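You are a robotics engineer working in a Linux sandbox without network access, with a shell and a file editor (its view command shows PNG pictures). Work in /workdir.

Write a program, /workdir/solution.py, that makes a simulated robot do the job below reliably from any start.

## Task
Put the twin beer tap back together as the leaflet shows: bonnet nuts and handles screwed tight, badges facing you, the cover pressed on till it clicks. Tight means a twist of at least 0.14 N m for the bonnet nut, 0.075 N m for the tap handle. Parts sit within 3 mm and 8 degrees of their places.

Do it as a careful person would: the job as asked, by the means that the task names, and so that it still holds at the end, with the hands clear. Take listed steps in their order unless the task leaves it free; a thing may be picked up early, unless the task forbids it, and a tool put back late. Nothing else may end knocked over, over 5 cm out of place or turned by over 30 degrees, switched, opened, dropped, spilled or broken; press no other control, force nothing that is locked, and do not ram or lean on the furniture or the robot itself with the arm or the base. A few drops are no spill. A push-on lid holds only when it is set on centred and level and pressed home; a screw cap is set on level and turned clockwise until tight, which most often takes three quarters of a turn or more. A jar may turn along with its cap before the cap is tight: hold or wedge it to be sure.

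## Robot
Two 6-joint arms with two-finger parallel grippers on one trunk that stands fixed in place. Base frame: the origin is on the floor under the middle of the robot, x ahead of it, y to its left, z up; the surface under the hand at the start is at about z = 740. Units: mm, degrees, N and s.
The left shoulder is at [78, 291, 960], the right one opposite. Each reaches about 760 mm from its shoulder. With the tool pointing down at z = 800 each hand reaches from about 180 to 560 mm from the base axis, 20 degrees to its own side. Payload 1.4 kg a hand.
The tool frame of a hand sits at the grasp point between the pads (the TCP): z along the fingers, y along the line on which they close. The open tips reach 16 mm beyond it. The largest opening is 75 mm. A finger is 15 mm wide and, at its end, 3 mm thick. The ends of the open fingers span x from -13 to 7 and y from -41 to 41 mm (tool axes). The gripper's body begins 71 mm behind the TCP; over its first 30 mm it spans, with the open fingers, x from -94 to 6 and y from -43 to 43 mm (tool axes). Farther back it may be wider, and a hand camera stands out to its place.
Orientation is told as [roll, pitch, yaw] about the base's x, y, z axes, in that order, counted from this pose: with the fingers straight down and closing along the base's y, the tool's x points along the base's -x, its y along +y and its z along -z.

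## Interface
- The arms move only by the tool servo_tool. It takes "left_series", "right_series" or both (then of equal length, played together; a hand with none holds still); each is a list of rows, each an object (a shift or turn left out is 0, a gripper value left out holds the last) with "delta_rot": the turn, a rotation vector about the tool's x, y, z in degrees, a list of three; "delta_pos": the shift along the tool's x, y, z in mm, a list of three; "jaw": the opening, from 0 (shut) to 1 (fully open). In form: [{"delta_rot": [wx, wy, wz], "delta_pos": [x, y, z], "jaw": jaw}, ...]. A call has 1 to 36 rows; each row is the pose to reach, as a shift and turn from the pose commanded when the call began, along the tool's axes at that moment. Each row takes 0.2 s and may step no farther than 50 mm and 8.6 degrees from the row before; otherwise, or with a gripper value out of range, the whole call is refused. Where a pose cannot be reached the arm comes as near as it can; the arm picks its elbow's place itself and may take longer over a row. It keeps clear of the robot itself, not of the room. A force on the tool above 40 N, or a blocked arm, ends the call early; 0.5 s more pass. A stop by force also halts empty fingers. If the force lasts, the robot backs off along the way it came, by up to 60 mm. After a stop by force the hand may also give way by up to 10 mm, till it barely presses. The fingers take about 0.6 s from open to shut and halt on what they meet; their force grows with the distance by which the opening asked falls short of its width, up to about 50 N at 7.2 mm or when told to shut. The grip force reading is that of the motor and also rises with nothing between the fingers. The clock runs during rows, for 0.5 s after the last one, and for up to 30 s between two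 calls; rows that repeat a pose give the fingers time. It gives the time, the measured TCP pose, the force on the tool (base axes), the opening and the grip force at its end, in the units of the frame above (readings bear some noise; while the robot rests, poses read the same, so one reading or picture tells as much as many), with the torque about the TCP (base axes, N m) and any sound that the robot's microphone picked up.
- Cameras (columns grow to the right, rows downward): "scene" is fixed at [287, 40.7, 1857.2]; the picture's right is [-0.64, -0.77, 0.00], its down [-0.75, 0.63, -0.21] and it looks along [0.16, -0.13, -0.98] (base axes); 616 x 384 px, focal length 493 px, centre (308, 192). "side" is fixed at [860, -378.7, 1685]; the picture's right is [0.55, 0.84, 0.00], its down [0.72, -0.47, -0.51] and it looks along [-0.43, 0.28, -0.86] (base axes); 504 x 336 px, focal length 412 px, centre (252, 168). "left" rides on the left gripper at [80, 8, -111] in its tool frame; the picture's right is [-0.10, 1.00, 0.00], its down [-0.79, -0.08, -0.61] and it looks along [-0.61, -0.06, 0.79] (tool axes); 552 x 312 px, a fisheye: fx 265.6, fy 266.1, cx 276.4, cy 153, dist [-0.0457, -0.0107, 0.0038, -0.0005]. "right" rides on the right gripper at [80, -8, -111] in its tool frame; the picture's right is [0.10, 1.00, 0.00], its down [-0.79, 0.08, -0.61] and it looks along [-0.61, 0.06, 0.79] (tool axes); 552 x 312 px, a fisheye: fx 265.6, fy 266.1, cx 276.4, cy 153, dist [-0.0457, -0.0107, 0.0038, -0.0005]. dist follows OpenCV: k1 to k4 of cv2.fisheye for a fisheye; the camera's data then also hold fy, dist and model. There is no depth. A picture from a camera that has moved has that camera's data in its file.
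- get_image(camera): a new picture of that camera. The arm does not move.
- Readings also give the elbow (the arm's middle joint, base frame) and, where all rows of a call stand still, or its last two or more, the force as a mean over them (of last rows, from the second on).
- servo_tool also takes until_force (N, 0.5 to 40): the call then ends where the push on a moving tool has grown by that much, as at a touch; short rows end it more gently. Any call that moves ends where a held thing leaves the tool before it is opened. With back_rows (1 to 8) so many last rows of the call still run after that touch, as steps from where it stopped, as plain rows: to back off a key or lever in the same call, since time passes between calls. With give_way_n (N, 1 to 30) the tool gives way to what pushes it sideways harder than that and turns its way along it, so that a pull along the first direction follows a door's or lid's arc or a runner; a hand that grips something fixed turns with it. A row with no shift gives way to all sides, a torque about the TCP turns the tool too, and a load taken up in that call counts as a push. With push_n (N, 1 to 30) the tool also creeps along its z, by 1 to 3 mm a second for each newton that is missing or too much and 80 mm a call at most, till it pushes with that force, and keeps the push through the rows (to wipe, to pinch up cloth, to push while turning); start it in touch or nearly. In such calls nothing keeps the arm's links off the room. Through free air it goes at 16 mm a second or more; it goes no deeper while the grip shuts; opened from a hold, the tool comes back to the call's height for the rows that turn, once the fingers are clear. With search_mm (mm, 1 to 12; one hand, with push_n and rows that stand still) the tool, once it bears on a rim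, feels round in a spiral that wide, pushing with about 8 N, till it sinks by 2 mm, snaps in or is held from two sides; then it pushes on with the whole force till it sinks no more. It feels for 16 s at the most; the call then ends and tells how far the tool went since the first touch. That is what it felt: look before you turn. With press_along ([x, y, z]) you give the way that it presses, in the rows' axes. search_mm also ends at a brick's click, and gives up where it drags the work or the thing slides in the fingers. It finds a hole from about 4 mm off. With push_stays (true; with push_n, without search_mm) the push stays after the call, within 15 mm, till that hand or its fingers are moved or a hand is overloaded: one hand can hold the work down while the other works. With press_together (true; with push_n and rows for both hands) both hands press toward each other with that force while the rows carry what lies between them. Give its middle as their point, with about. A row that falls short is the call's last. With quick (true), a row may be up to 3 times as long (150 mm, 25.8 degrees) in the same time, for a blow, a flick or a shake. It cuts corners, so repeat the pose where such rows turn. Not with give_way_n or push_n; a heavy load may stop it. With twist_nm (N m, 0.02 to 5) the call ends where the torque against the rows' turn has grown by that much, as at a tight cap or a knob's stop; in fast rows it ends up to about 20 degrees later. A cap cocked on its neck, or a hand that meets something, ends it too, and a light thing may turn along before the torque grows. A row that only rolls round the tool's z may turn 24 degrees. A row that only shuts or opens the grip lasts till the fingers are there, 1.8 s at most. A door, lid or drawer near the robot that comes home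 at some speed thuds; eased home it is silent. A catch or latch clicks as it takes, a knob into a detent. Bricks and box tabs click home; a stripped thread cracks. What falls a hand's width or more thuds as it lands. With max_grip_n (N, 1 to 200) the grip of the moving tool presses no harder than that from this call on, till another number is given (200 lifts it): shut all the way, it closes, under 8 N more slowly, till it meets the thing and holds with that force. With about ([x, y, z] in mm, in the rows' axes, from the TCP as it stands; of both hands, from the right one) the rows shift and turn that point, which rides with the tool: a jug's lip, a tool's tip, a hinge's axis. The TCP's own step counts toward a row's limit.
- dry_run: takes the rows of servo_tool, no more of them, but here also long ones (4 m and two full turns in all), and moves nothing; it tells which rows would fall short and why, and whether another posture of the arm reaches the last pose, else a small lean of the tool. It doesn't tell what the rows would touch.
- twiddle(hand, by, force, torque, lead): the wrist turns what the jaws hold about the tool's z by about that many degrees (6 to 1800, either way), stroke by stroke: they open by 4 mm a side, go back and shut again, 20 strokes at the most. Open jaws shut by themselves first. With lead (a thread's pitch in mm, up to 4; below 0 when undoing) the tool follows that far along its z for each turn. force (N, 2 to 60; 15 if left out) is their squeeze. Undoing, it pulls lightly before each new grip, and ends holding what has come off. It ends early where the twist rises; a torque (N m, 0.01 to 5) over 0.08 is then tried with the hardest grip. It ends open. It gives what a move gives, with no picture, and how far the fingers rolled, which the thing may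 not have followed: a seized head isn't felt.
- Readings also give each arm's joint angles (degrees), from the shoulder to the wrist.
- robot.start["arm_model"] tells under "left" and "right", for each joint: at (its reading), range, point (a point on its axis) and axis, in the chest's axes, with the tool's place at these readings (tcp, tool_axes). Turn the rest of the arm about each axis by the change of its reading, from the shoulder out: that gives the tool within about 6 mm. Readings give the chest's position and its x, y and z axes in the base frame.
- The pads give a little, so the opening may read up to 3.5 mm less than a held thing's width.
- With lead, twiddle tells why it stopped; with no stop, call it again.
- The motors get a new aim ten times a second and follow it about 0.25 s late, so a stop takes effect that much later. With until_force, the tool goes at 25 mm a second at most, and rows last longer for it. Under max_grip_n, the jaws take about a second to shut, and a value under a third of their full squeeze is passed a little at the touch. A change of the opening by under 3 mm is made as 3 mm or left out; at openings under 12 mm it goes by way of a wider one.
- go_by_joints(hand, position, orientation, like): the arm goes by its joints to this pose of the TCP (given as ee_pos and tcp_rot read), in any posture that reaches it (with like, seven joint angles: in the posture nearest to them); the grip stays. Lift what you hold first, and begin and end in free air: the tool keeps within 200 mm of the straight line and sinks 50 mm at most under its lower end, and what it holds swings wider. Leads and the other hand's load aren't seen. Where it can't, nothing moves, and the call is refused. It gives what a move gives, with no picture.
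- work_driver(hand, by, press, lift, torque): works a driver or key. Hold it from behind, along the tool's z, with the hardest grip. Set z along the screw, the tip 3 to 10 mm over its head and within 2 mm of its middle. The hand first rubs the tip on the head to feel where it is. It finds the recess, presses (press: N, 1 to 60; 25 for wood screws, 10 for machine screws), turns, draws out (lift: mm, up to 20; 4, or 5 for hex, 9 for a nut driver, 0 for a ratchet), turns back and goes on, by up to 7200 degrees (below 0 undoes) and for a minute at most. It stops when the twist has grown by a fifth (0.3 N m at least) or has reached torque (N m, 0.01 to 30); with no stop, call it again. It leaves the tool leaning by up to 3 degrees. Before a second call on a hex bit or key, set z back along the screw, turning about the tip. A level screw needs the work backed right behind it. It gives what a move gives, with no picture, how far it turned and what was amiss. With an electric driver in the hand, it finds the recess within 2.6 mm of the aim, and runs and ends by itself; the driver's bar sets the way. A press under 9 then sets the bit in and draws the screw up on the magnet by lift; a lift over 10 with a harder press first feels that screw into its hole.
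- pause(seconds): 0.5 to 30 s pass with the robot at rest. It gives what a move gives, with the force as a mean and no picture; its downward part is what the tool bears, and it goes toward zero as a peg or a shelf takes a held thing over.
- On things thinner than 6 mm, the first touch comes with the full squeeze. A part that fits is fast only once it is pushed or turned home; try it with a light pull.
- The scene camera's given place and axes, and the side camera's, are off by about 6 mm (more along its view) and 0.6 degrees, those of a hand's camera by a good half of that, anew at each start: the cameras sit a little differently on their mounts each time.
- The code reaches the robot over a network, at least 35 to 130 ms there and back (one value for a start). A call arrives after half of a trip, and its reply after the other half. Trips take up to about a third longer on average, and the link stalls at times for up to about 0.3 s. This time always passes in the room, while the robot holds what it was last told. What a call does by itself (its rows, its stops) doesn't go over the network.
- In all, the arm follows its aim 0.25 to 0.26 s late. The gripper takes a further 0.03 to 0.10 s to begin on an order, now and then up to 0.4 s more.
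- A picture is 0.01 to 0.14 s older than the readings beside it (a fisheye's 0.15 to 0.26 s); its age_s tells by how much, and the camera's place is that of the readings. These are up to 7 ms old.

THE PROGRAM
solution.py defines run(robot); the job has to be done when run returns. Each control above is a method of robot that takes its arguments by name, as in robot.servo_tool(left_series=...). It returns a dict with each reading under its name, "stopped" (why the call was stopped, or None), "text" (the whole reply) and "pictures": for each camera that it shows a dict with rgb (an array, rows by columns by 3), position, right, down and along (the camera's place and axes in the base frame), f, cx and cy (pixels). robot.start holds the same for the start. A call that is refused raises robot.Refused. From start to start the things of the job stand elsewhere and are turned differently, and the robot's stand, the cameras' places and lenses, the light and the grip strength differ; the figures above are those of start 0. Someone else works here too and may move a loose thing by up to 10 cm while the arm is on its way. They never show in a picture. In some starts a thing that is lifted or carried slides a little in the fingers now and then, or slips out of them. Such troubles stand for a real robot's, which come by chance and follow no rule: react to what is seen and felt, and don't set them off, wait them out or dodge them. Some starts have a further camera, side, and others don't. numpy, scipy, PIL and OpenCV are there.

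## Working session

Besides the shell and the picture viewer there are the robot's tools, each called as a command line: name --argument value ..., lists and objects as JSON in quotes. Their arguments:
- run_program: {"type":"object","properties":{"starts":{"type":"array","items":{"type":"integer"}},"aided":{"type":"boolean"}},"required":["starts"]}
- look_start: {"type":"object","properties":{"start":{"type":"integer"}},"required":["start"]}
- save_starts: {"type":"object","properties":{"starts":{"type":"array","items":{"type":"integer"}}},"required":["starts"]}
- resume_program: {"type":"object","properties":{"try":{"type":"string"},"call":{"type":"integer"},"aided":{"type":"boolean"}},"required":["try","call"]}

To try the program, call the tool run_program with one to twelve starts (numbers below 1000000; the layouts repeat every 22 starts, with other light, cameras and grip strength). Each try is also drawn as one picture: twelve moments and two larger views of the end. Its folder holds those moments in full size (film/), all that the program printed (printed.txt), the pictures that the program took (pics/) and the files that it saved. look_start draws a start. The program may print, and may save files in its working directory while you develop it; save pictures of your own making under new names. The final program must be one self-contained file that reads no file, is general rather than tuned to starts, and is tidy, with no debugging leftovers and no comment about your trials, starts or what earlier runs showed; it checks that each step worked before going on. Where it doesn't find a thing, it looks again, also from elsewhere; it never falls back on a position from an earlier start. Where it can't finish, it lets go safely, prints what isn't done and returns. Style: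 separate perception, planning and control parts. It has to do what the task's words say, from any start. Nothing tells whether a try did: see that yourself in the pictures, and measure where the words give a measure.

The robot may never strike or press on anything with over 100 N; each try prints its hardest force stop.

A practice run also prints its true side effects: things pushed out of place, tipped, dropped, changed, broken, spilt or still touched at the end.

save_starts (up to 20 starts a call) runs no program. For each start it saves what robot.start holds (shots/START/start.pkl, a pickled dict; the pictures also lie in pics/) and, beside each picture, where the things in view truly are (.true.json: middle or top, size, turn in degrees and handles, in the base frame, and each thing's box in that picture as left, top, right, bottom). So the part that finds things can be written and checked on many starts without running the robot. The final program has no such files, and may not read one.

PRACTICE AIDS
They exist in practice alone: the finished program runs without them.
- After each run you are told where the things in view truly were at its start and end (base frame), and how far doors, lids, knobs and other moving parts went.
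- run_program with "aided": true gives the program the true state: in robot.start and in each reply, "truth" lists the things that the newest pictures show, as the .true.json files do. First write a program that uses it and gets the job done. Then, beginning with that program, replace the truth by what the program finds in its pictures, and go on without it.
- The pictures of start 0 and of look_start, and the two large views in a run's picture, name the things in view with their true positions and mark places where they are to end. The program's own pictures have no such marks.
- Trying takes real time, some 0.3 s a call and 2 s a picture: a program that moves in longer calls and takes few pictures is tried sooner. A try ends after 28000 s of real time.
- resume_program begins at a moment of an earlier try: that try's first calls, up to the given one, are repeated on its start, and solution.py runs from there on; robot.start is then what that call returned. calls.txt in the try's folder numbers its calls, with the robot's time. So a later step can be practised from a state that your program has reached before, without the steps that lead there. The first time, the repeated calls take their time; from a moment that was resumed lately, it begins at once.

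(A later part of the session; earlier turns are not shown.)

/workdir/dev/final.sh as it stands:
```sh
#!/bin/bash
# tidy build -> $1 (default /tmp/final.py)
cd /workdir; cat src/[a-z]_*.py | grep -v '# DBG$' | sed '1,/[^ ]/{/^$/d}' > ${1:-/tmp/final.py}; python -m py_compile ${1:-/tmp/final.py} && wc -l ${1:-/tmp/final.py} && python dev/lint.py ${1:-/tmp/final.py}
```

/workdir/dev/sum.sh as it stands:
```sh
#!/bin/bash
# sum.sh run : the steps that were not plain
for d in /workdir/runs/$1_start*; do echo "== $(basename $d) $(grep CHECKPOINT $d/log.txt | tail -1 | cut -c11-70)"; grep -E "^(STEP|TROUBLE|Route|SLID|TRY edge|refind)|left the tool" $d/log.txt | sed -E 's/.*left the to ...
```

run_program --starts '[90,91,93,94,95,96,97,99]'

```text
start 90: the program ran to its end; ended at 1308 s after 730 calls; force stops 0; side effects: none; picture: runs/086_start90/film.png
truly, at the start (base frame, mm): seat ring middle [296.0, -50.0, 746.0], turned -62.0 degrees; ball lever middle [599.0, 245.0, 788.0], turned -95.0 degrees; friction ring middle [359.0, 289.0, 744.0], turned -177.0 degrees; beer badge middle [592.0, 170.0, 783.0], turned -95.0 degrees; seat ring middle [327.0, 49.0, 746.0], turned 167.0 degrees; ball lever middle [464.0, -308.0, 788.0], turned -104.0 degrees; friction ring middle [401.0, 109.0, 744.0], turned -117.0 degrees; water badge middle [482.0, -236.0, 783.0], turned -104.0 degrees; bonnet nut middle [406.0, 371.0, 757.0], turned -97.0 degrees; tap handle middle [500.0, 196.0, 761.0], turned -106.0 degrees; bonnet nut middle [327.0, -313.0, 762.0], turned 86.0 degrees; tap handle middle [610.0, -159.0, 751.0], turned 173.0 degrees; manifold cover middle [392.0, -22.0, 747.0], turned 158.0 degrees; parts board middle [425.0, -299.0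, 759.0], turned -104.0 degrees; parts board middle [559.0, 248.0, 759.0], turned -95.0 degrees
truly, at the end (base frame, mm): seat ring middle [457.0, -81.0, 839.0], turned -89.0 degrees; ball lever middle [456.0, 60.0, 855.0], turned -90.0 degrees; friction ring middle [456.0, 61.0, 858.0], turned 154.0 degrees; beer badge middle [532.0, 60.0, 861.0], turned -89.0 degrees; seat ring middle [457.0, 60.0, 839.0], turned 178.0 degrees; ball lever middle [456.0, -81.0, 855.0], turned -91.0 degrees; friction ring middle [456.0, -81.0, 858.0], turned -144.0 degrees; water badge middle [532.0, -81.0, 861.0], turned -91.0 degrees; bonnet nut middle [457.0, 60.0, 849.0], turned -136.0 degrees; tap handle middle [456.0, 60.0, 922.0], turned 132.0 degrees; bonnet nut middle [457.0, -80.0, 849.0], turned -174.0 degrees; tap handle middle [456.0, -81.0, 922.0], turned -99.0 degrees; manifold cover middle [532.0, -10.0, 843.0], turned 168.0 degrees; parts board middle [425.0, -299.0, 759.0], turned -104.0 degrees; parts board middle [559.0, 248.0, 759.0], turned -95.0 degrees

start 91: the program ran to its end; ended at 1378 s after 764 calls; force stops 0; side effects: none; picture: runs/086_start91/film.png
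truly, at the start (base frame, mm): seat ring middle [608.0, 162.0, 746.0], turned 105.0 degrees; ball lever middle [498.0, 266.0, 788.0], turned -91.0 degrees; friction ring middle [347.0, 169.0, 744.0], turned 82.0 degrees; beer badge middle [496.0, 192.0, 783.0], turned -91.0 degrees; seat ring middle [327.0, 22.0, 746.0], turned 138.0 degrees; ball lever middle [417.0, -335.0, 788.0], turned -115.0 degrees; friction ring middle [586.0, -77.0, 744.0], turned 100.0 degrees; water badge middle [449.0, -267.0, 783.0], turned -115.0 degrees; bonnet nut middle [365.0, 105.0, 757.0], turned 31.0 degrees; tap handle middle [303.0, 207.0, 751.0], turned -25.0 degrees; bonnet nut middle [407.0, -107.0, 757.0], turned -2.0 degrees; tap handle middle [301.0, -265.0, 756.0], turned -140.0 degrees; manifold cover middle [262.0, -85.0, 747.0], turned -165.0 degrees; parts board middle [458.0, 267.0, 759.0], turned -91.0 degrees; parts board middle [381.0, -317.0, 759.0], turned -115.0 degrees
truly, at the end (base frame, mm): ball lever middle [456.0, 60.0, 855.0], turned -91.0 degrees; beer badge middle [532.0, 59.0, 861.0], turned -89.0 degrees; ball lever middle [457.0, -80.0, 855.0], turned -91.0 degrees; friction ring middle [457.0, -80.0, 858.0], turned 66.0 degrees; water badge middle [530.0, -80.0, 861.0], turned -91.0 degrees; bonnet nut middle [457.0, 60.0, 849.0], turned 31.0 degrees; tap handle middle [456.0, 60.0, 922.0], turned -140.0 degrees; bonnet nut middle [457.0, -80.0, 849.0], turned -15.0 degrees; tap handle middle [457.0, -80.0, 922.0], turned 131.0 degrees; manifold cover middle [532.0, -10.0, 843.0], turned -106.0 degrees; parts board middle [381.0, -317.0, 759.0], turned -115.0 degrees; parts board middle [458.0, 267.0, 759.0], turned -91.0 degrees

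start 93: the program ran to its end; ended at 1658 s after 909 calls; force stops 0; side effects: none; picture: runs/086_start93/film.png
truly, at the start (base frame, mm): seat ring middle [346.0, -180.0, 746.0], turned -101.0 degrees; ball lever middle [575.0, 172.0, 788.0], turned -73.0 degrees; friction ring middle [643.0, 62.0, 749.0], turned -100.0 degrees; beer badge middle [597.0, 100.0, 783.0], turned -73.0 degrees; seat ring middle [524.0, -241.0, 746.0], turned -74.0 degrees; ball lever middle [403.0, -386.0, 788.0], turned -64.0 degrees; friction ring middle [636.0, -259.0, 744.0], turned -69.0 degrees; water badge middle [370.0, -318.0, 783.0], turned -64.0 degrees; bonnet nut middle [340.0, -40.0, 757.0], turned -28.0 degrees; tap handle middle [469.0, 293.0, 751.0], turned 108.0 degrees; bonnet nut middle [401.0, -495.0, 767.0], turned -153.0 degrees; tap handle middle [569.0, -233.0, 756.0], turned -78.0 degrees; manifold cover middle [423.0, -132.0, 747.0], turned 10.0 degrees; parts board middle [367.0, -403.0, 759.0], turned -64.0 degrees; parts board middle [536.0, 160.0, 759.0], turned -73.0 degrees
truly, at the end (base frame, mm): ball lever middle [456.0, -41.0, 855.0], turned -90.0 degrees; friction ring middle [457.0, -40.0, 858.0], turned -95.0 degrees; beer badge middle [532.0, -41.0, 861.0], turned -89.0 degrees; ball lever middle [458.0, -181.0, 855.0], turned -90.0 degrees; friction ring middle [457.0, -180.0, 858.0], turned -95.0 degrees; water badge middle [532.0, -180.0, 861.0], turned -91.0 degrees; bonnet nut middle [457.0, -40.0, 849.0], turned -45.0 degrees; tap handle middle [456.0, -41.0, 922.0], turned 32.0 degrees; bonnet nut middle [457.0, -180.0, 849.0], turned -105.0 degrees; tap handle middle [458.0, -181.0, 922.0], turned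 -55.0 degrees; manifold cover middle [532.0, -110.0, 843.0], turned 49.0 degrees; parts board middle [367.0, -403.0, 759.0], turned -64.0 degrees; parts board middle [536.0, 160.0, 759.0], turned -73.0 degrees

start 94: the program ran to its end; ended at 1499 s after 891 calls; force stops 0; side effects: none; picture: runs/086_start94/film.png
truly, at the start (base frame, mm): seat ring middle [456.0, 319.0, 756.0], turned 29.0 degrees; ball lever middle [463.0, 233.0, 788.0], turned -63.0 degrees; friction ring middle [384.0, -11.0, 744.0], turned 25.0 degrees; beer badge middle [497.0, 167.0, 783.0], turned -63.0 degrees; seat ring middle [436.0, -456.0, 746.0], turned 15.0 degrees; ball lever middle [587.0, -325.0, 788.0], turned -90.0 degrees; friction ring middle [473.0, -79.0, 744.0], turned 169.0 degrees; water badge middle [587.0, -250.0, 783.0], turned -90.0 degrees; bonnet nut middle [528.0, -33.0, 757.0], turned 47.0 degrees; tap handle middle [465.0, 132.0, 760.0], turned 98.0 degrees; bonnet nut middle [513.0, -179.0, 756.0], turned -8.0 degrees; tap handle middle [675.0, -304.0, 751.0], turned -157.0 degrees; manifold cover middle [364.0, -214.0, 747.0], turned -128.0 degrees; parts board middle [427.0, 215.0, 759.0], turned -63.0 degrees; parts board middle [547.0, -325.0, 759.0], turned -90.0 degrees
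truly, at the end (base frame, mm): ball lever middle [556.0, 10.0, 855.0], turned -92.0 degrees; friction ring middle [557.0, 10.0, 858.0], turned 28.0 degrees; beer badge middle [630.0, 9.0, 861.0], turned -89.0 degrees; seat ring middle [557.0, -130.0, 839.0], turned 59.0 degrees; ball lever middle [557.0, -131.0, 855.0], turned -91.0 degrees; friction ring middle [557.0, -130.0, 858.0], turned 158.0 degrees; water badge middle [632.0, -130.0, 861.0], turned -92.0 degrees; bonnet nut middle [557.0, 10.0, 849.0], turned 48.0 degrees; tap handle middle [556.0, 10.0, 922.0], turned 126.0 degrees; bonnet nut middle [557.0, -130.0, 849.0], turned -141.0 degrees; tap handle middle [557.0, -131.0, 922.0], turned -164.0 degrees; manifold cover middle [632.0, -60.0, 843.0], turned -118.0 degrees; parts board middle [427.0, 214.0, 759.0], turned -63.0 degrees; parts board middle [547.0, -325.0, 759.0], turned -90.0 degrees

start 95: the program ran to its end; ended at 1629 s after 898 calls; force stops 1, the hardest at 40 N; side effects: none; picture: runs/086_start95/film.png
truly, at the start (base frame, mm): seat ring middle [303.0, 132.0, 746.0], turned 115.0 degrees; ball lever middle [523.0, 123.0, 788.0], turned -96.0 degrees; friction ring middle [716.0, 6.0, 744.0], turned 164.0 degrees; beer badge middle [514.0, 49.0, 783.0], turned -96.0 degrees; seat ring middle [325.0, -523.0, 746.0], turned -125.0 degrees; ball lever middle [537.0, -425.0, 788.0], turned -90.0 degrees; friction ring middle [618.0, -358.0, 744.0], turned 148.0 degrees; water badge middle [537.0, -350.0, 783.0], turned -90.0 degrees; bonnet nut middle [509.0, 185.0, 767.0], turned -128.0 degrees; tap handle middle [629.0, 82.0, 751.0], turned 76.0 degrees; bonnet nut middle [681.0, -534.0,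 757.0], turned -133.0 degrees; tap handle middle [371.0, -435.0, 751.0], turned 30.0 degrees; manifold cover middle [454.0, -194.0, 747.0], turned 18.0 degrees; parts board middle [497.0, -425.0, 759.0], turned -90.0 degrees; parts board middle [483.0, 128.0, 759.0], turned -96.0 degrees
truly, at the end (base frame, mm): ball lever middle [507.0, -91.0, 855.0], turned -91.0 degrees; beer badge middle [582.0, -90.0, 861.0], turned -90.0 degrees; ball lever middle [506.0, -231.0, 855.0], turned -91.0 degrees; friction ring middle [507.0, -91.0, 858.0], turned 144.0 degrees; water badge middle [582.0, -230.0, 861.0], turned -91.0 degrees; bonnet nut middle [507.0, -90.0, 849.0], turned -175.0 degrees; tap handle middle [507.0, -91.0, 922.0], turned -59.0 degrees; bonnet nut middle [507.0, -230.0, 849.0], turned -92.0 degrees; tap handle middle [506.0, -231.0, 922.0], turned 115.0 degrees; manifold cover middle [582.0, -160.0, 843.0], turned 89.0 degrees; parts board middle [497.0, -425.0, 759.0], turned -90.0 degrees; parts board middle [483.0, 128.0, 759.0], turned -96.0 degrees

start 96: the program ran to its end; ended at 1426 s after 791 calls; force stops 0; side effects: none; picture: runs/086_start96/film.png
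truly, at the start (base frame, mm): seat ring middle [625.0, 151.0, 746.0], turned -167.0 degrees; ball lever middle [485.0, 177.0, 788.0], turned -87.0 degrees; friction ring middle [413.0, -122.0, 744.0], turned 148.0 degrees; beer badge middle [488.0, 102.0, 783.0], turned -87.0 degrees; seat ring middle [565.0, -363.0, 746.0], turned 26.0 degrees; ball lever middle [464.0, -388.0, 788.0], turned -90.0 degrees; friction ring middle [561.0, -283.0, 744.0], turned -113.0 degrees; water badge middle [464.0, -313.0, 783.0], turned -90.0 degrees; bonnet nut middle [309.0, 24.0, 757.0], turned -73.0 degrees; tap handle middle [301.0, 126.0, 751.0], turned -71.0 degrees; bonnet nut middle [216.0, -329.0, 757.0], turned 118.0 degrees; tap handle middle [276.0, -166.0, 751.0], turned -64.0 degrees; manifold cover middle [262.0, -225.0, 747.0], turned 79.0 degrees; parts board middle [424.0, -388.0, 759.0], turned -90.0 degrees; parts board middle [445.0, 175.0, 759.0], turned -87.0 degrees
truly, at the end (base frame, mm): ball lever middle [457.0, -40.0, 855.0], turned -92.0 degrees; friction ring middle [457.0, -40.0, 858.0], turned 146.0 degrees; beer badge middle [533.0, -41.0, 861.0], turned -90.0 degrees; ball lever middle [456.0, -180.0, 855.0], turned -91.0 degrees; water badge middle [532.0, -180.0, 861.0], turned -90.0 degrees; bonnet nut middle [457.0, -40.0, 849.0], turned -103.0 degrees; tap handle middle [456.0, -180.0, 922.0], turned 94.0 degrees; bonnet nut middle [457.0, -180.0, 849.0], turned 139.0 degrees; tap handle middle [457.0, -40.0, 922.0], turned -152.0 degrees; manifold cover middle [532.0, -110.0, 843.0], turned 29.0 degrees; parts board middle [424.0, -388.0, 759.0], turned -90.0 degrees; parts board middle [445.0, 175.0, 759.0], turned -87.0 degrees

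start 97: the program ran to its end; ended at 1362 s after 770 calls; force stops 0; side effects: none; picture: runs/086_start97/film.png
truly, at the start (base frame, mm): seat ring middle [361.0, 114.0, 756.0], turned -138.0 degrees; ball lever middle [456.0, 220.0, 788.0], turned -85.0 degrees; friction ring middle [472.0, 282.0, 754.0], turned 9.0 degrees; beer badge middle [462.0, 146.0, 783.0], turned -85.0 degrees; seat ring middle [391.0, -152.0, 746.0], turned 114.0 degrees; ball lever middle [537.0, -275.0, 788.0], turned -90.0 degrees; friction ring middle [653.0, -230.0, 744.0], turned 69.0 degrees; water badge middle [537.0, -200.0, 783.0], turned -90.0 degrees; bonnet nut middle [544.0, 221.0, 757.0], turned 155.0 degrees; tap handle middle [332.0, 355.0, 755.0], turned 43.0 degrees; bonnet nut middle [653.0, -327.0, 757.0], turned 28.0 degrees; tap handle middle [369.0, -221.0, 751.0], turned -159.0 degrees; manifold cover middle [385.0, 41.0, 747.0], turned -131.0 degrees; parts board middle [416.0, 217.0, 759.0], turned -85.0 degrees; parts board middle [497.0, -275.0, 759.0], turned -90.0 degrees
truly, at the end (base frame, mm): ball lever middle [506.0, 60.0, 855.0], turned -90.0 degrees; friction ring middle [506.0, 60.0, 858.0], turned -26.0 degrees; beer badge middle [582.0, 59.0, 861.0], turned -90.0 degrees; ball lever middle [506.0, -81.0, 855.0], turned -91.0 degrees; friction ring middle [506.0, -80.0, 858.0], turned 47.0 degrees; water badge middle [583.0, -80.0, 861.0], turned -90.0 degrees; bonnet nut middle [507.0, 60.0, 849.0], turned 127.0 degrees; tap handle middle [506.0, 60.0, 922.0], turned -120.0 degrees; bonnet nut middle [507.0, -80.0, 849.0], turned 45.0 degrees; tap handle middle [506.0, -81.0, 922.0], turned -150.0 degrees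; manifold cover middle [582.0, -10.0, 843.0], turned -151.0 degrees; parts board middle [416.0, 217.0, 759.0], turned -85.0 degrees; parts board middle [497.0, -275.0, 759.0], turned -90.0 degrees

start 99: the program ran to its end; ended at 1409 s after 787 calls; force stops 0; side effects: none; picture: runs/086_start99/film.png
truly, at the start (base frame, mm): seat ring middle [284.0, 123.0, 746.0], turned 57.0 degrees; ball lever middle [520.0, 224.0, 788.0], turned -113.0 degrees; friction ring middle [481.0, -63.0, 750.0], turned -75.0 degrees; beer badge middle [490.0, 155.0, 783.0], turned -113.0 degrees; seat ring middle [432.0, -215.0, 756.0], turned 17.0 degrees; ball lever middle [498.0, -330.0, 788.0], turned -92.0 degrees; friction ring middle [350.0, -132.0, 744.0], turned -11.0 degrees; water badge middle [501.0, -256.0, 783.0], turned -92.0 degrees; bonnet nut middle [578.0, 62.0, 761.0], turned -40.0 degrees; tap handle middle [450.0, 287.0, 760.0], turned 164.0 degrees; bonnet nut middle [224.0, -95.0, 757.0], turned 89.0 degrees; tap handle middle [314.0, -381.0, 751.0], turned -178.0 degrees; manifold cover middle [367.0, -37.0, 747.0], turned 62.0 degrees; parts board middle [458.0, -329.0, 759.0], turned -92.0 degrees; parts board middle [483.0, 239.0, 759.0], turned -113.0 degrees
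truly, at the end (base frame, mm): seat ring middle [457.0, 10.0, 839.0], turned 32.0 degrees; ball lever middle [456.0, 10.0, 855.0], turned -91.0 degrees; beer badge middle [532.0, 9.0, 861.0], turned -89.0 degrees; seat ring middle [457.0, -130.0, 839.0], turned 62.0 degrees; ball lever middle [457.0, -130.0, 855.0], turned -91.0 degrees; friction ring middle [457.0, -129.0, 858.0], turned -62.0 degrees; water badge middle [532.0, -130.0, 861.0], turned -91.0 degrees; bonnet nut middle [457.0, 10.0, 849.0], turned -78.0 degrees; tap handle middle [456.0, 10.0, 922.0], turned 141.0 degrees; bonnet nut middle [457.0, -130.0, 849.0], turned 124.0 degrees; tap handle middle [457.0, -130.0, 922.0], turned -152.0 degrees; manifold cover middle [532.0, -60.0, 843.0], turned 77.0 degrees; parts board middle [458.0, -329.0, 759.0], turned -92.0 degrees; parts board middle [483.0, 239.0, 759.0], turned -113.0 degrees
```

```bash
cd /workdir && dev/sum.sh 086 200 | head -100; grep -n "stopped" runs/086_start95/log.txt | head -20
```

```text
== 086_start90  0 call 729 real 985 cpu 152 rss 450
== 086_start91  0 call 763 real 1060 cpu 159 rss 454
friction ring right: fric drag 3.39 right 52 52 [54 -66 4] 0 | fric fit 1.52 right 30 30 [75 -105 4] 0 | e | 
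== 086_start93  0 call 908 real 1208 cpu 205 rss 489
seat ring right: seat fit 1.4 right 10 10 [-8 -132 6] 0 | !the fingers missed the seat ring | seat fit 0.66 right 11 10 [-0 -175 6] 1 | e | 
friction ring left: fric rest 6.91 left 34 30 [110 171 10] 33 | !the friction ring lies askew in the fingers | fric fit 0.85 left 21 20 [-97 522 4] 1 | e | 
friction ring right: fric fit 0.94 right 20 20 [105 -150 4] 0 | !the friction ring is no longer where it was | hand rest 2.06 right 25 22 [56 -153 10] 87 | fric fit 1.03 right 20 20 [108 -152 4] 0 | !
== 086_start94  0 call 890 real 1151 cpu 179 rss 452
bonnet nut right: bonn rest 4.36 right 41 41 [-120 -119 17] 90 | bonn fit 1.87 right 21 70 [-310 29 17] 89 | refind [0.7 0.67] | 
handle right: hand rest 3.64 right 32 30 [43 -244 11] 88 | hand fit 0.56 right 7 80 [-312 31 10] 87 | e | 
badge right: badg fit 1.91 right 41 41 [-45 -190 44] 0 | refind [0.72 0.68 0.66] | e | e | e | refind [0.75 0.71] | 
== 086_start95  0 call 897 real 1175 cpu 202 rss 454
friction ring left: fric drag 4.58 left 56 44 [134 166 4] 1 | fric fit 1.56 right 40 40 [57 193 4] 0 | !the fingers missed the friction ring | fric rest 3.44 right 45 45 [76 201 4] 0 | !the fingers mi
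friction ring right: hand rest 2.7 left 29 30 [49 250 10] 88 | fric rest 2.93 left 45 45 [83 215 4] 0 | fric fit 0.71 right 10 10 [-236 237 4] 1 | e | 
bonnet nut left: bonn fit 1.19 left 41 40 [-73 346 28] 1 | refind [0.7 0.67] | DROP | 
== 086_start96  0 call 790 real 1056 cpu 172 rss 454
bonnet nut right: bonn rest 2.44 right 31 30 [-317 -219 17] 1 | bonn fit 0.68 right 10 10 [-234 95 18] 0 | refind [0.62 0.59] | 
handle right: hand rest 1.88 left 13 10 [-267 330 11] 88 | hand fit 0.77 right 27 60 [-250 50 10] 87 | e | 
== 086_start97  0 call 769 real 1077 cpu 170 rss 452
friction ring left: fric fit 0.8 left 20 20 [-109 292 14] 0 | !the friction ring is no longer where it was | fric fit 0.82 left 20 20 [-159 271 14] 0 | e | 
friction ring right: fric fit 1.31 right 30 30 [72 -219 4] 0 | !the friction ring is no longer where it was | fric fit 1.69 right 40 40 [72 -219 4] 0 | e | 
== 086_start99  0 call 786 real 1080 cpu 167 rss 452
cover left: cove fit 0.92 right 20 20 [-165 23 7] 0 | !the cover is no longer where it was | cove fit 1.49 right 40 40 [-103 -6 7] 0 | e | S | 
bonnet nut left: bonn fit 1.55 left 20 20 [46 121 20] 12 | refind [0.67 0.64] | DROP | 
bonnet nut right: bonn rest 2.68 right 30 30 [-308 -34 17] 0 | bonn fit 0.73 right 10 10 [-191 3 17] 0 | S | refind [0.71 0.69] | 
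badge right: badg fit 1.14 right 22 22 [-31 -195 44] 0 | refind [0.72 0.71 0.67] | e | refind [0.58 0.58] | !the badge sits askew | badg fit 1.85 right 42 44 [6 -69 122] 8 | refind [0 -0.03 -0.06] | e
932:  send r 19 to [530.3, -99.5, 864.9] err [27.1, -8.2, 7.5] [-3.7, -7.2, 13.7] F [-0.4, -0.1, -0.8] T [-0.05, -0.1, 0.0] w 0.0 42.1 {'twist_nm': 0.2} stopped in row 17 (right hand): the held thing left the tool; the commanded pose is now the measured one
969:  send r 5 to [656.4, -530.3, 773.0] err [-16.4, 7.4, -37.5] [2.1, 5.3, -0.2] F [4.8, -2.6, -3.0] T [-0.03, -0.05, -0.01] w 32.9 53.5  stops so far: 1, the hardest at 40 N / stopped in row 5 (right hand): the force on the tool passed its limit at 40 N (the readings are from after the stop); the commanded pose is now the measured one
1069:  send r 19 to [503.1, -231.6, 864.7] err [4.3, -2.7, 3.0] [-1.1, -2.2, 1.2] F [-5.6, -0.7, -1.3] T [-0.07, 0.23, -0.03] w 32.8 25.5 {'twist_nm': 0.2} stops so far: 1, the hardest at 40 N / stopped in row 19 (right hand): the torque grew by the amount asked; the commanded pose is now the measured one
1124:  send r 19 to [501.8, -233.5, 861.6] err [-1.8, -0.5, 0.4] [-3.2, -1.8, 56.3] F [2.2, 0.9, 1.4] T [-0.18, 0.01, -0.16] w 33.5 26.1 {'twist_nm': 0.2} stops so far: 1, the hardest at 40 N / stopped in row 12 (right hand): the torque grew by the amount asked; the commanded pose is now the measured one
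```

```bash
cd /workdir && sed -n 920,985p runs/086_start95/log.txt | cut -c1-260
```

```text
  send r 19 to [504.7, -90.0, 859.6] err [1.8, 0.9, -0.2] [0.1, -0.2, 0.3] F [-6.8, -4.3, 0.2] T [0.06, -0.11, 0.09] w 33.5 25.1 {'twist_nm': 0.2} 
STROKE 955.75 0.09 33.5 False
  send r 2 to [503.2, -90.7, 858.4] err [0.3, 0.2, -1.4] [0.1, -0.0, 0.2] F [5.2, 2.9, 0.0] T [0.01, 0.0, 0.03] w 45.4 0.1 {'max_grip_n': 200} 
  send r 19 to [506.1, -95.8, 861.8] err [1.0, -0.2, 0.5] [-0.1, -0.3, -0.4] F [3.7, 2.0, 0.5] T [0.01, 0.06, -0.01] w 45.4 0.0  
  send r 2 to [506.0, -95.4, 861.2] err [0.9, 0.2, -0.0] [0.0, -0.4, -0.0] F [8.4, 3.3, 2.3] T [-0.11, 0.39, 0.05] w 33.5 26.0 {'max_grip_n': 30} 
  send r 19 to [504.6, -90.2, 859.8] err [1.6, 0.6, 0.6] [-0.0, -0.5, 0.9] F [-7.7, -4.3, -0.1] T [-0.01, -0.07, 0.18] w 33.5 26.0 {'twist_nm': 0.2} 
STROKE 1074.71 0.18 33.5 False
  send r 2 to [502.5, -91.1, 857.7] err [-0.5, -0.3, -1.7] [-0.2, 0.2, 0.5] F [5.4, 2.1, 0.7] T [0.01, 0.0, 0.08] w 45.4 0.0 {'max_grip_n': 200} 
  send r 18 to [507.1, -95.5, 862.7] err [1.9, 0.1, 1.9] [-0.1, -0.4, -0.3] F [-2.1, -0.1, -0.3] T [0.02, -0.01, -0.03] w 45.4 0.0  
improve right doubt 2.4 ['tap', 'left board', 'right board', 'part'] [[320.0, 472.0], [37.0, 58.0], [0.0, 0.0], [141.0, 197.0]]
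T 96 bonnet - fit 0.72 off [0.1, 0.7, -0.1] tilt 1 F [-2, 0, 0]
  send r 2 to [505.8, -94.9, 860.9] err [1.0, 0.4, 0.1] [-0.0, -0.3, 0.0] F [5.9, 1.7, 2.6] T [-0.08, 0.14, 0.05] w 33.5 25.4 {'max_grip_n': 30} 
  send r 19 to [530.3, -99.5, 864.9] err [27.1, -8.2, 7.5] [-3.7, -7.2, 13.7] F [-0.4, -0.1, -0.8] T [-0.05, -0.1, 0.0] w 0.0 42.1 {'twist_nm': 0.2} stopped in row 17 (right hand): the held thing left the tool; the commanded pose is now the measured one
STROKE 1180.48 0.0 0.0 True
  send r 2 to [527.9, -98.8, 865.2] err [-2.4, 0.7, 0.2] [0.2, 0.7, 0.3] F [-5.5, -2.8, -1.0] T [0.02, -0.03, -0.02] w 44.8 0.1 {'max_grip_n': 200} 
  send r 17 to [501.5, -96.1, 861.1] err [-4.7, 0.0, 0.6] [0.4, 0.7, -0.2] F [-6.5, -2.1, -0.3] T [-0.02, -0.03, -0.06] w 44.8 0.0  
  send r 2 to [506.0, -96.1, 861.3] err [-0.1, 0.0, 0.9] [0.5, -0.2, 0.2] F [6.5, 3.2, 3.1] T [-0.21, 0.22, -0.07] w 33.1 26.8 {'max_grip_n': 30} 
  send r 3 to [505.7, -94.2, 861.1] err [0.1, 1.8, 0.8] [0.6, -0.4, 2.9] F [7.5, 2.0, 4.0] T [-0.02, 0.08, 0.47] w 32.6 31.0  
  send r 3 to [506.3, -93.0, 861.1] err [1.1, 2.8, 0.8] [0.7, -0.5, 3.7] F [-0.2, -1.8, 1.0] T [0.04, 0.11, 0.56] w 33.1 32.4  
  send r 3 to [507.1, -91.9, 861.1] err [2.4, 3.7, 0.9] [0.8, -0.7, 2.8] F [6.7, 2.6, 3.0] T [-0.05, 0.02, 0.35] w 33.3 30.8  
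RESISTS [0.47, 0.56, 0.35] 0.24
  send r 2 to [502.3, -93.1, 859.8] err [-2.4, 2.5, -0.7] [0.8, 0.7, 0.9] F [-1.4, -0.8, -0.8] T [0.02, -0.08, 0.05] w 45.4 0.1 {'max_grip_n': 200} 
  send r 5 to [502.5, -94.8, 860.8] err [-3.6, 1.3, 0.2] [0.4, 0.8, 0.0] F [-8.7, -4.2, -1.3] T [0.07, 0.0, -0.07] w 45.4 0.1  
  send r 5 to [503.3, -94.2, 905.5] err [-2.8, 2.0, 0.0] [0.4, 0.8, 0.1] F [-5.6, -1.1, -0.5] T [0.05, -0.02, -0.01] w 45.4 0.1  
CHECKPOINT 5 call 504 real 689 cpu 134 rss 454
STEP bonnet nut right
  send r 25 to [596.8, -466.5, 872.4] err [-1.1, 3.6, -3.0] [0.7, 1.2, 0.7] F [1.5, -0.9, 1.6] T [-0.01, 0.04, 0.02] w 45.4 0.1  
  send r 8 to [573.4, -546.9, 873.2] err [-1.2, -0.6, -2.2] [0.1, 1.0, -0.1] F [-6.3, 3.8, -1.2] T [-0.03, 0.0, -0.02] w 45.4 0.1  
improve right doubt 1.7 ['tap', 'left board', 'right board'] [[81.0, 119.0], [0.0, 0.0], [57.0, 94.0]]
measure bonnet nut [(0, 86, 0.94, 0.69), (1, 92, 0.94, 0.69), (179, -39, 0.94, 0.63), (90, 101, 0.68, 0.33)]
inspect bonnet nut [678.55, -539.11, 757.57] 0.41 0.81
Route bonn fit 1.52 ('right', 40, 40) [100.0, -375.0, 18.0] 0
improve right doubt 3.4 ['part'] [[92.0, 132.0]]
improve right doubt 2.6 ['part'] [[91.0, 133.0]]
  send r 9 to [666.5, -533.8, 803.0] err [-6.2, 2.9, -9.1] [0.7, 1.4, 0.7] F [-5.9, 1.8, -0.1] T [0.0, 0.05, 0.05] w 48.2 0.0  
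RESYNC [-6.16, 2.9, -9.09]
  send r 2 to [676.1, -537.8, 813.4] err [3.0, -1.1, 2.0] [-0.2, -0.5, -0.1] F [-5.2, 2.0, -0.5] T [-0.02, -0.08, 0.02] w 48.2 0.0  
  send r 2 to [672.3, -535.5, 809.2] err [0.8, 0.5, -1.5] [-0.1, 0.1, -0.1] F [9.9, -3.7, -0.7] T [0.03, 0.06, 0.04] w 48.2 0.1  
improve right doubt 4.2 ['tap', 'left board', 'right board', 'part'] [[0.0, 0.0], [0.0, 0.0], [0.0, 0.0], [129.0, 188.0]]
T 97 bonnet - fit 0.68 off [176.8, -305.6, -91.9] tilt 1 F [10, -4, -1]
  send r 3 to [676.6, -537.6, 788.2] err [2.6, -0.3, 2.9] [-0.1, -0.4, -0.0] F [-8.0, 3.8, -0.7] T [0.0, -0.02, 0.03] w 48.2 0.0  
  send r 2 to [676.3, -537.5, 786.8] err [3.4, -0.4, 3.6] [-0.2, -0.4, -0.1] F [2.6, -2.2, 1.2] T [0.04, -0.02, 0.01] w 48.2 0.0  
improve right doubt 2.3 ['tap', 'left board', 'right board', 'part'] [[0.0, 0.0], [0.0, 0.0], [0.0, 0.0], [123.0, 182.0]]
T 98 bonnet - fit 0.67 off [178.1, -306.2, -91.9] tilt 1 F [3, -2, 1]
  send r 3 to [676.6, -537.8, 772.0] err [3.0, 0.0, 3.3] [-0.2, -0.5, -0.0] F [-8.9, 3.8, 1.5] T [0.03, 0.05, 0.05] w 48.2 0.0  
  send r 2 to [676.5, -537.9, 771.1] err [3.2, 0.0, 2.9] [-0.2, -0.5, -0.1] F [-5.7, 2.0, 1.5] T [0.02, 0.01, 0.02] w 48.2 0.0  
  send r 3 to [677.1, -538.4, 767.0] err [4.0, -0.4, 3.4] [-0.2, -0.7, -0.1] F [-3.1, 1.6, 1.4] T [0.01, 0.07, 0.04] w 48.2 0.1  
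  send r 2 to [677.6, -538.8, 767.0] err [4.4, -0.8, 3.2] [-0.2, -0.4, -0.2] F [-10.4, 4.3, 0.8] T [0.02, -0.07, 0.02] w 32.9 53.8 {'max_grip_n': 200} 
gripped 32.9 34.0
  send r 5 to [656.4, -530.3, 773.0] err [-16.4, 7.4, -37.5] [2.1, 5.3, -0.2] F [4.8, -2.6, -3.0] T [-0.03, -0.05, -0.01] w 32.9 53.5  stops so far: 1, the hardest at 40 N / stopped in row 5 (right hand): the force on the tool passed its limit at 40 N (the rea
improve right doubt 2.8 ['part'] [[108.0, 172.0]]
improve right doubt 5.8 ['part'] [[112.0, 171.0]]
slide? 1 107.61 171.61 111.64 171.17 [-7.27, -0.58, 1.45, 0.43, -0.31, -0.38]
T 99 bonnet H fit 0.63 off [155.3, -297.0, -85.3] tilt 7 F [5, -3, -3]
  send r 14 to [500.8, -232.2, 932.1] err [0.6, 1.7, 0.6] [-0.9, -0.8, -0.4] F [4.0, 0.9, 0.0] T [0.02, 0.01, 0.02] w 32.9 53.8  stops so far: 1, the hardest at 40 N
improve right doubt 1.6 ['part'] [[115.0, 172.0]]
improve right doubt 5.3 ['part'] [[116.0, 171.0]]
slide? 1 114.77 171.91 115.68 171.4 [1.05, -0.06, -0.64, 0.13, 0.73, -0.25]
improve right doubt 2.4 ['tap', 'left board', 'right board'] [[197.0, 893.0], [10.0, 59.0], [0.0, 0.0]]
T 100 bonnet H fit 0.67 off [2.4, 1.6, 77.7] tilt 2 F [4, 1, 0]
  send r 5 to [498.6, -236.9, 885.5] err [0.2, -1.2, 0.4] [-0.5, -0.7, -0.4] F [0.2, 0.6, 1.9] T [0.01, 0.06, -0.05] w 32.9 53.5  stops so far: 1, the hardest at 40 N
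  send r 2 to [498.1, -235.1, 884.8] err [-0.5, -0.8, -0.3] [-0.6, -0.9, -0.3] F [1.3, -0.3, 0.1] T [0.01, 0.07, 0.03] w 32.9 53.7  stops so far: 1, the hardest at 40 N
improve right doubt 1.6 ['part'] [[106.0, 172.0]]
improve right doubt 5.3 ['part'] [[106.0, 166.0]]
slide? 1 106.34 172.01 106.25 166.27 [3.36, 0.03, -0.65, -0.6, 7.68, -1.0]
improve right doubt 2.5 ['tap', 'left board', 'right board'] [[572.0, 859.0], [29.0, 54.0], [28.0, 41.0]]
```

```bash
cd /workdir && wc -l src/*.py && cat src/s_fasten.py
```

```text
   339 src/a_geometry.py
   159 src/b_models.py
   258 src/c_fit.py
   416 src/d_survey.py
   261 src/e_parts.py
   161 src/m_paths.py
   383 src/n_grasps.py
   182 src/p_arm.py
   228 src/q_cell.py
   289 src/r_carry.py
   130 src/s_fasten.py
   170 src/t_job.py
    21 src/z_run.py
  2997 total


# ----------------------------------------------------------------------------
# Control: pressing and screwing
# ----------------------------------------------------------------------------

class Fastening:
    """A hand that comes from above to a part which already sits on the tap."""

    def __init__(self, cell, kind, side):
        self.cell, self.survey, self.kind, self.side = cell, cell.survey, kind, side
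        self.arm = self.R = self.pinch = self.grip_height = self.sweep = None

    @property
    def seat(self):
        return self.survey.pose("tap") @ seat_of(self.kind, self.side)

    def tool(self, height, turn=0.0):
        """The tool's pose at a part that is this high over its seat."""
        return Pose(self.seat((0, 0, self.grip_height + height)), rz(turn) @ self.R) @ Pose(-self.pinch)

    def look(self):
        picture = self.cell.picture(self.arm.side)
        picture.fits = self.survey.improve(picture, self.survey.known + ["part"], self.cell.clutter())
        snap(picture, self.survey, picture.fits, self.kind)  # DBG
        rep(self)  # DBG

    def look_again(self):
        """Looks at a part that may have sunk since the last look."""
        self.survey.loosen("part", [0.3, 0.3, 1.5, 1, 1, 1])
        self.look()

    def come(self, grip_height, pinch, opening, sweeps):
        """Chooses the hand, its pose and the width of its strokes, and brings it to just above the part."""
        cell, survey = self.cell, self.survey
        self.grip_height, self.pinch = grip_height, pinch
        room, place = cell.room_to_plan(), self.seat((0, 0, grip_height))
        options = [(cost + 0.4 * rank, tool, arm, sweep) for rank, sweep in enumerate(sweeps) for arm in cell.usable
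                   for cost, tool in [Reach(survey, arm.side, room).from_above(place, pinch, opening, sweep)]]
        cost, tool, self.arm, self.sweep = min(options, key=first)
        dbg("from above", cost, self.arm.side, self.sweep, tool and angle(tool.axis, -UP))  # DBG
        if cost == np.inf:
            raise Hopeless("no hand can come to the %s from above" % self.kind.name)
        self.R = tool.R
        cell.park(cell.other(self.arm))
        cell.setbacks.append((self.arm.side, tool))
        room = Room(survey.solids() + cell.clutter() + self.kind.shape.at(survey.pose("part")), cell.other(self.arm).body())
        self.arm.travel(self.arm.joints_for(self.tool(45, self.sweep / 2)), room, opening)
        for height in (40, 15):
            self.arm.move(self.tool(height, self.sweep / 2))
            self.look()

    def press(self):
        """Presses on the part with shut fingertips till it clicks. One that clicked as it was set on is pressed once."""
        self.come(self.kind.height, np.array([1.0, 0.0, FINGER_TIP]), 0, [0])
        arm = self.arm
        for spot in (np.zeros(3), *(9 * circle(3))):
            arm.move(self.tool(7).shifted(spot), within=1.2)
            arm.glide(self.tool(0).shifted(spot), step=2)
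            top, clicks = self.seat((0, 0, self.grip_height)) + spot, arm.clicks
            for force in (4, 8, 12, 16, 20, 24, 28, 32):
                aim = arm.aim_for(self.tool(0).shifted(spot), -force * UP, top)
                if arm.send([arm.aim.toward(aim, share) for share in (0.4, 0.8, 1.0)]) or arm.clicks > clicks:
                    break
            arm.glide(self.tool(0).shifted(spot), step=6)
            arm.glide(self.tool(20).shifted(spot))
            self.survey.strained(arm.side, 1)
            if arm.clicks or self.cell.other(arm).clicks:
                return
        self.look_again()
        if self.survey.pose("part").p[2] > self.seat.p[2]:
            raise Trouble("the %s did not click" % self.kind.name)

    def arc(self, start, end, height, sink=0.0):
        shares = np.linspace(0, 1, math.ceil(abs(end - start) / 7) + 1)
        return [self.arm.aim_for(self.tool(height - sink * share, start + share * (end - start))) for share in shares]

    @property
    def turn(self):
        """How far the tool stands turned from the middle of its stroke."""
        return turn_of(self.arm.pose.R @ self.R.T)[2]

    def screw(self):
        """Turns the part clockwise, stroke by stroke, till it resists with well over the twist that is asked."""
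        grip_height, width, force = (21, 33.0, 30) if self.kind is NUT else (70, 22.5, 24)
        opening = width + 12
        self.come(grip_height, DEEP_PINCH, opening, (120, 90, 60, 36))
        arm, half = self.arm, self.sweep / 2
        turned, running, tight = 0.0, [], False
        arm.move(self.tool(THREAD_LENGTH, half), within=1.5)
        while not tight and turned < 2200:
            height = max(0.0, THREAD_LENGTH - THREAD_PITCH * turned / 360)
            arm.grip(0, force)
            if abs(arm.width - width) > 3:
                break
            stopped = arm.send(self.arc(half, -half, height, 1.5), twist_nm=0.2)
            turned += half - self.turn
            usual = np.median(running) if len(running) > 2 else 0.08
            running.append(arm.torque[2])
            dbg("STROKE", turned, arm.torque[2], arm.width, bool(stopped))  # DBG
            if stopped or arm.torque[2] > usual + 0.12:
                trials = 1 if turned > 0.85 * 360 * THREAD_LENGTH / THREAD_PITCH else 2
                tight = all(self.resists(height, opening, force, usual + 0.15) for _ in range(trials))
            self.go_back(half, height, opening)
            if len(running) % 3 == 0:
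                self.look_again()
        arm.withdraw(self.tool(0, half), 45 * UP)
        if not tight:
            raise Trouble("the %s did not come tight" % self.kind.name)

    def go_back(self, end, height, opening):
        start = self.turn
        self.arm.grip(opening)
        self.arm.send(self.arc(start, end, height))

    def resists(self, height, opening, force, torque):
        """Takes a new grip and turns in short steps; tells whether the part held against this torque."""
        arm, half = self.arm, self.sweep / 2
        self.go_back(half, height, opening)
        arm.grip(0, force)
        felt = []
        for start in np.arange(half, max(-half, half - 54), -9.0):
            arm.send(self.arc(start, start - 9, height))
            felt.append(arm.torque[2])
            if len(felt) > 2 and min(felt[-2:]) > torque:
                break
        dbg("RESISTS", np.array(felt), torque)  # DBG
        if max(felt) > torque and self.kind is HANDLE:
            arm.send(self.arc(self.turn, self.turn + LEVER_PLAY, height))
        return max(felt) > torque
```

```bash
cd /workdir && grep -n "clicks" src/*.py; dev/final.sh /workdir/solution.py; wc solution.py; grep -n -i "dbg\|truth\|open(\|pickle\|start [0-9]" solution.py | head; head -40 solution.py; tail -25 solution.py; cp solution.py /workdir/dev/final_v1.py
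```

```text
src/p_arm.py:27:        self.robot, self.side, self.survey, self.clicks = robot, side, survey, 0
src/p_arm.py:41:        self.clicks += sum("snap" in line or "click" in line for line in reply["text"].splitlines() if "heard" in line)
src/s_fasten.py:54:        """Presses on the part with shut fingertips till it clicks. One that clicked as it was set on is pressed once."""
src/s_fasten.py:60:            top, clicks = self.seat((0, 0, self.grip_height)) + spot, arm.clicks
src/s_fasten.py:63:                if arm.send([arm.aim.toward(aim, share) for share in (0.4, 0.8, 1.0)]) or arm.clicks > clicks:
src/s_fasten.py:68:            if arm.clicks or self.cell.other(arm).clicks:
2956 /workdir/solution.py
unused globals []
unused attributes []
unknown attributes ['Refused', 'as_rotvec', 'equations', 'from_matrix', 'get_image', 'pause', 'servo_tool', 'start']
unused local edges ['_eye']
long lines []
  2956  18059 150823 solution.py
1095:        """Brings the estimate near the truth by matching the tap in several pictures at once; gives the fit."""
"""Puts the twin beer tap back together, in the order of its leaflet.
The cover goes on first; then, for both taps, the seat ring, the lever, the friction ring, the bonnet nut, the handle and
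the badge.

Perception fits edge models of the tap, the boards and the parts to the pictures. One filter, the Survey, holds their poses
together with the errors of the cameras' mounts and of the arms' readings.
Planning chooses hands, grasps and free ways, and the moves that make an awkwardly lying part fit to be taken.
Control carries each part to its seat, looks whether it sits there, and presses it on or screws it tight.

Lengths are in millimetres, angles in degrees, forces in newtons and torques in newton metres.
"""

import itertools
import math
from contextlib import suppress
from copy import copy
from functools import cached_property, lru_cache

import cv2
import numpy as np
from scipy.sparse.csgraph import dijkstra
from scipy.spatial import ConvexHull
from scipy.spatial.transform import Rotation

# ----------------------------------------------------------------------------
# Geometry: frames, the arms' kinematics, solids
# ----------------------------------------------------------------------------

EX, EY, UP = np.eye(3)
TOOL_DOWN = np.diag([-1.0, 1.0, -1.0])
SIDES = ("left", "right")


def first(items):
    return items[0]


def unit(v):
    v = np.asarray(v, float)
    return v / (np.linalg.norm(v, axis=-1, keepdims=True) + 1e-12)
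                    raise
        raise Trouble("the %s could not be brought to its place" % kind.name)

    def work(self):
        while self.steps:
            self.fit(*self.steps[0])
            del self.steps[0]


def run(robot):
    job = Job(Cell(robot))
    try:
        job.cell.look_round()
        job.work()
    except Exception as trouble:  # Whatever went wrong, the hands must let go and get clear.
        print("Stopped: %s." % trouble)
        open_steps = [kind.name if kind is COVER else "%s %s" % (side, kind.name) for kind, side in job.steps]
        print("Not done: %s." % ", ".join(open_steps))
        with suppress(Exception):
            job.let_go(job.steps[0][1])
    for arm in job.cell.arms.values():
        try:
            job.cell.park(arm)
        except Trouble as trouble:
            print("The %s hand could not be parked: %s." % (arm.side, trouble))
```

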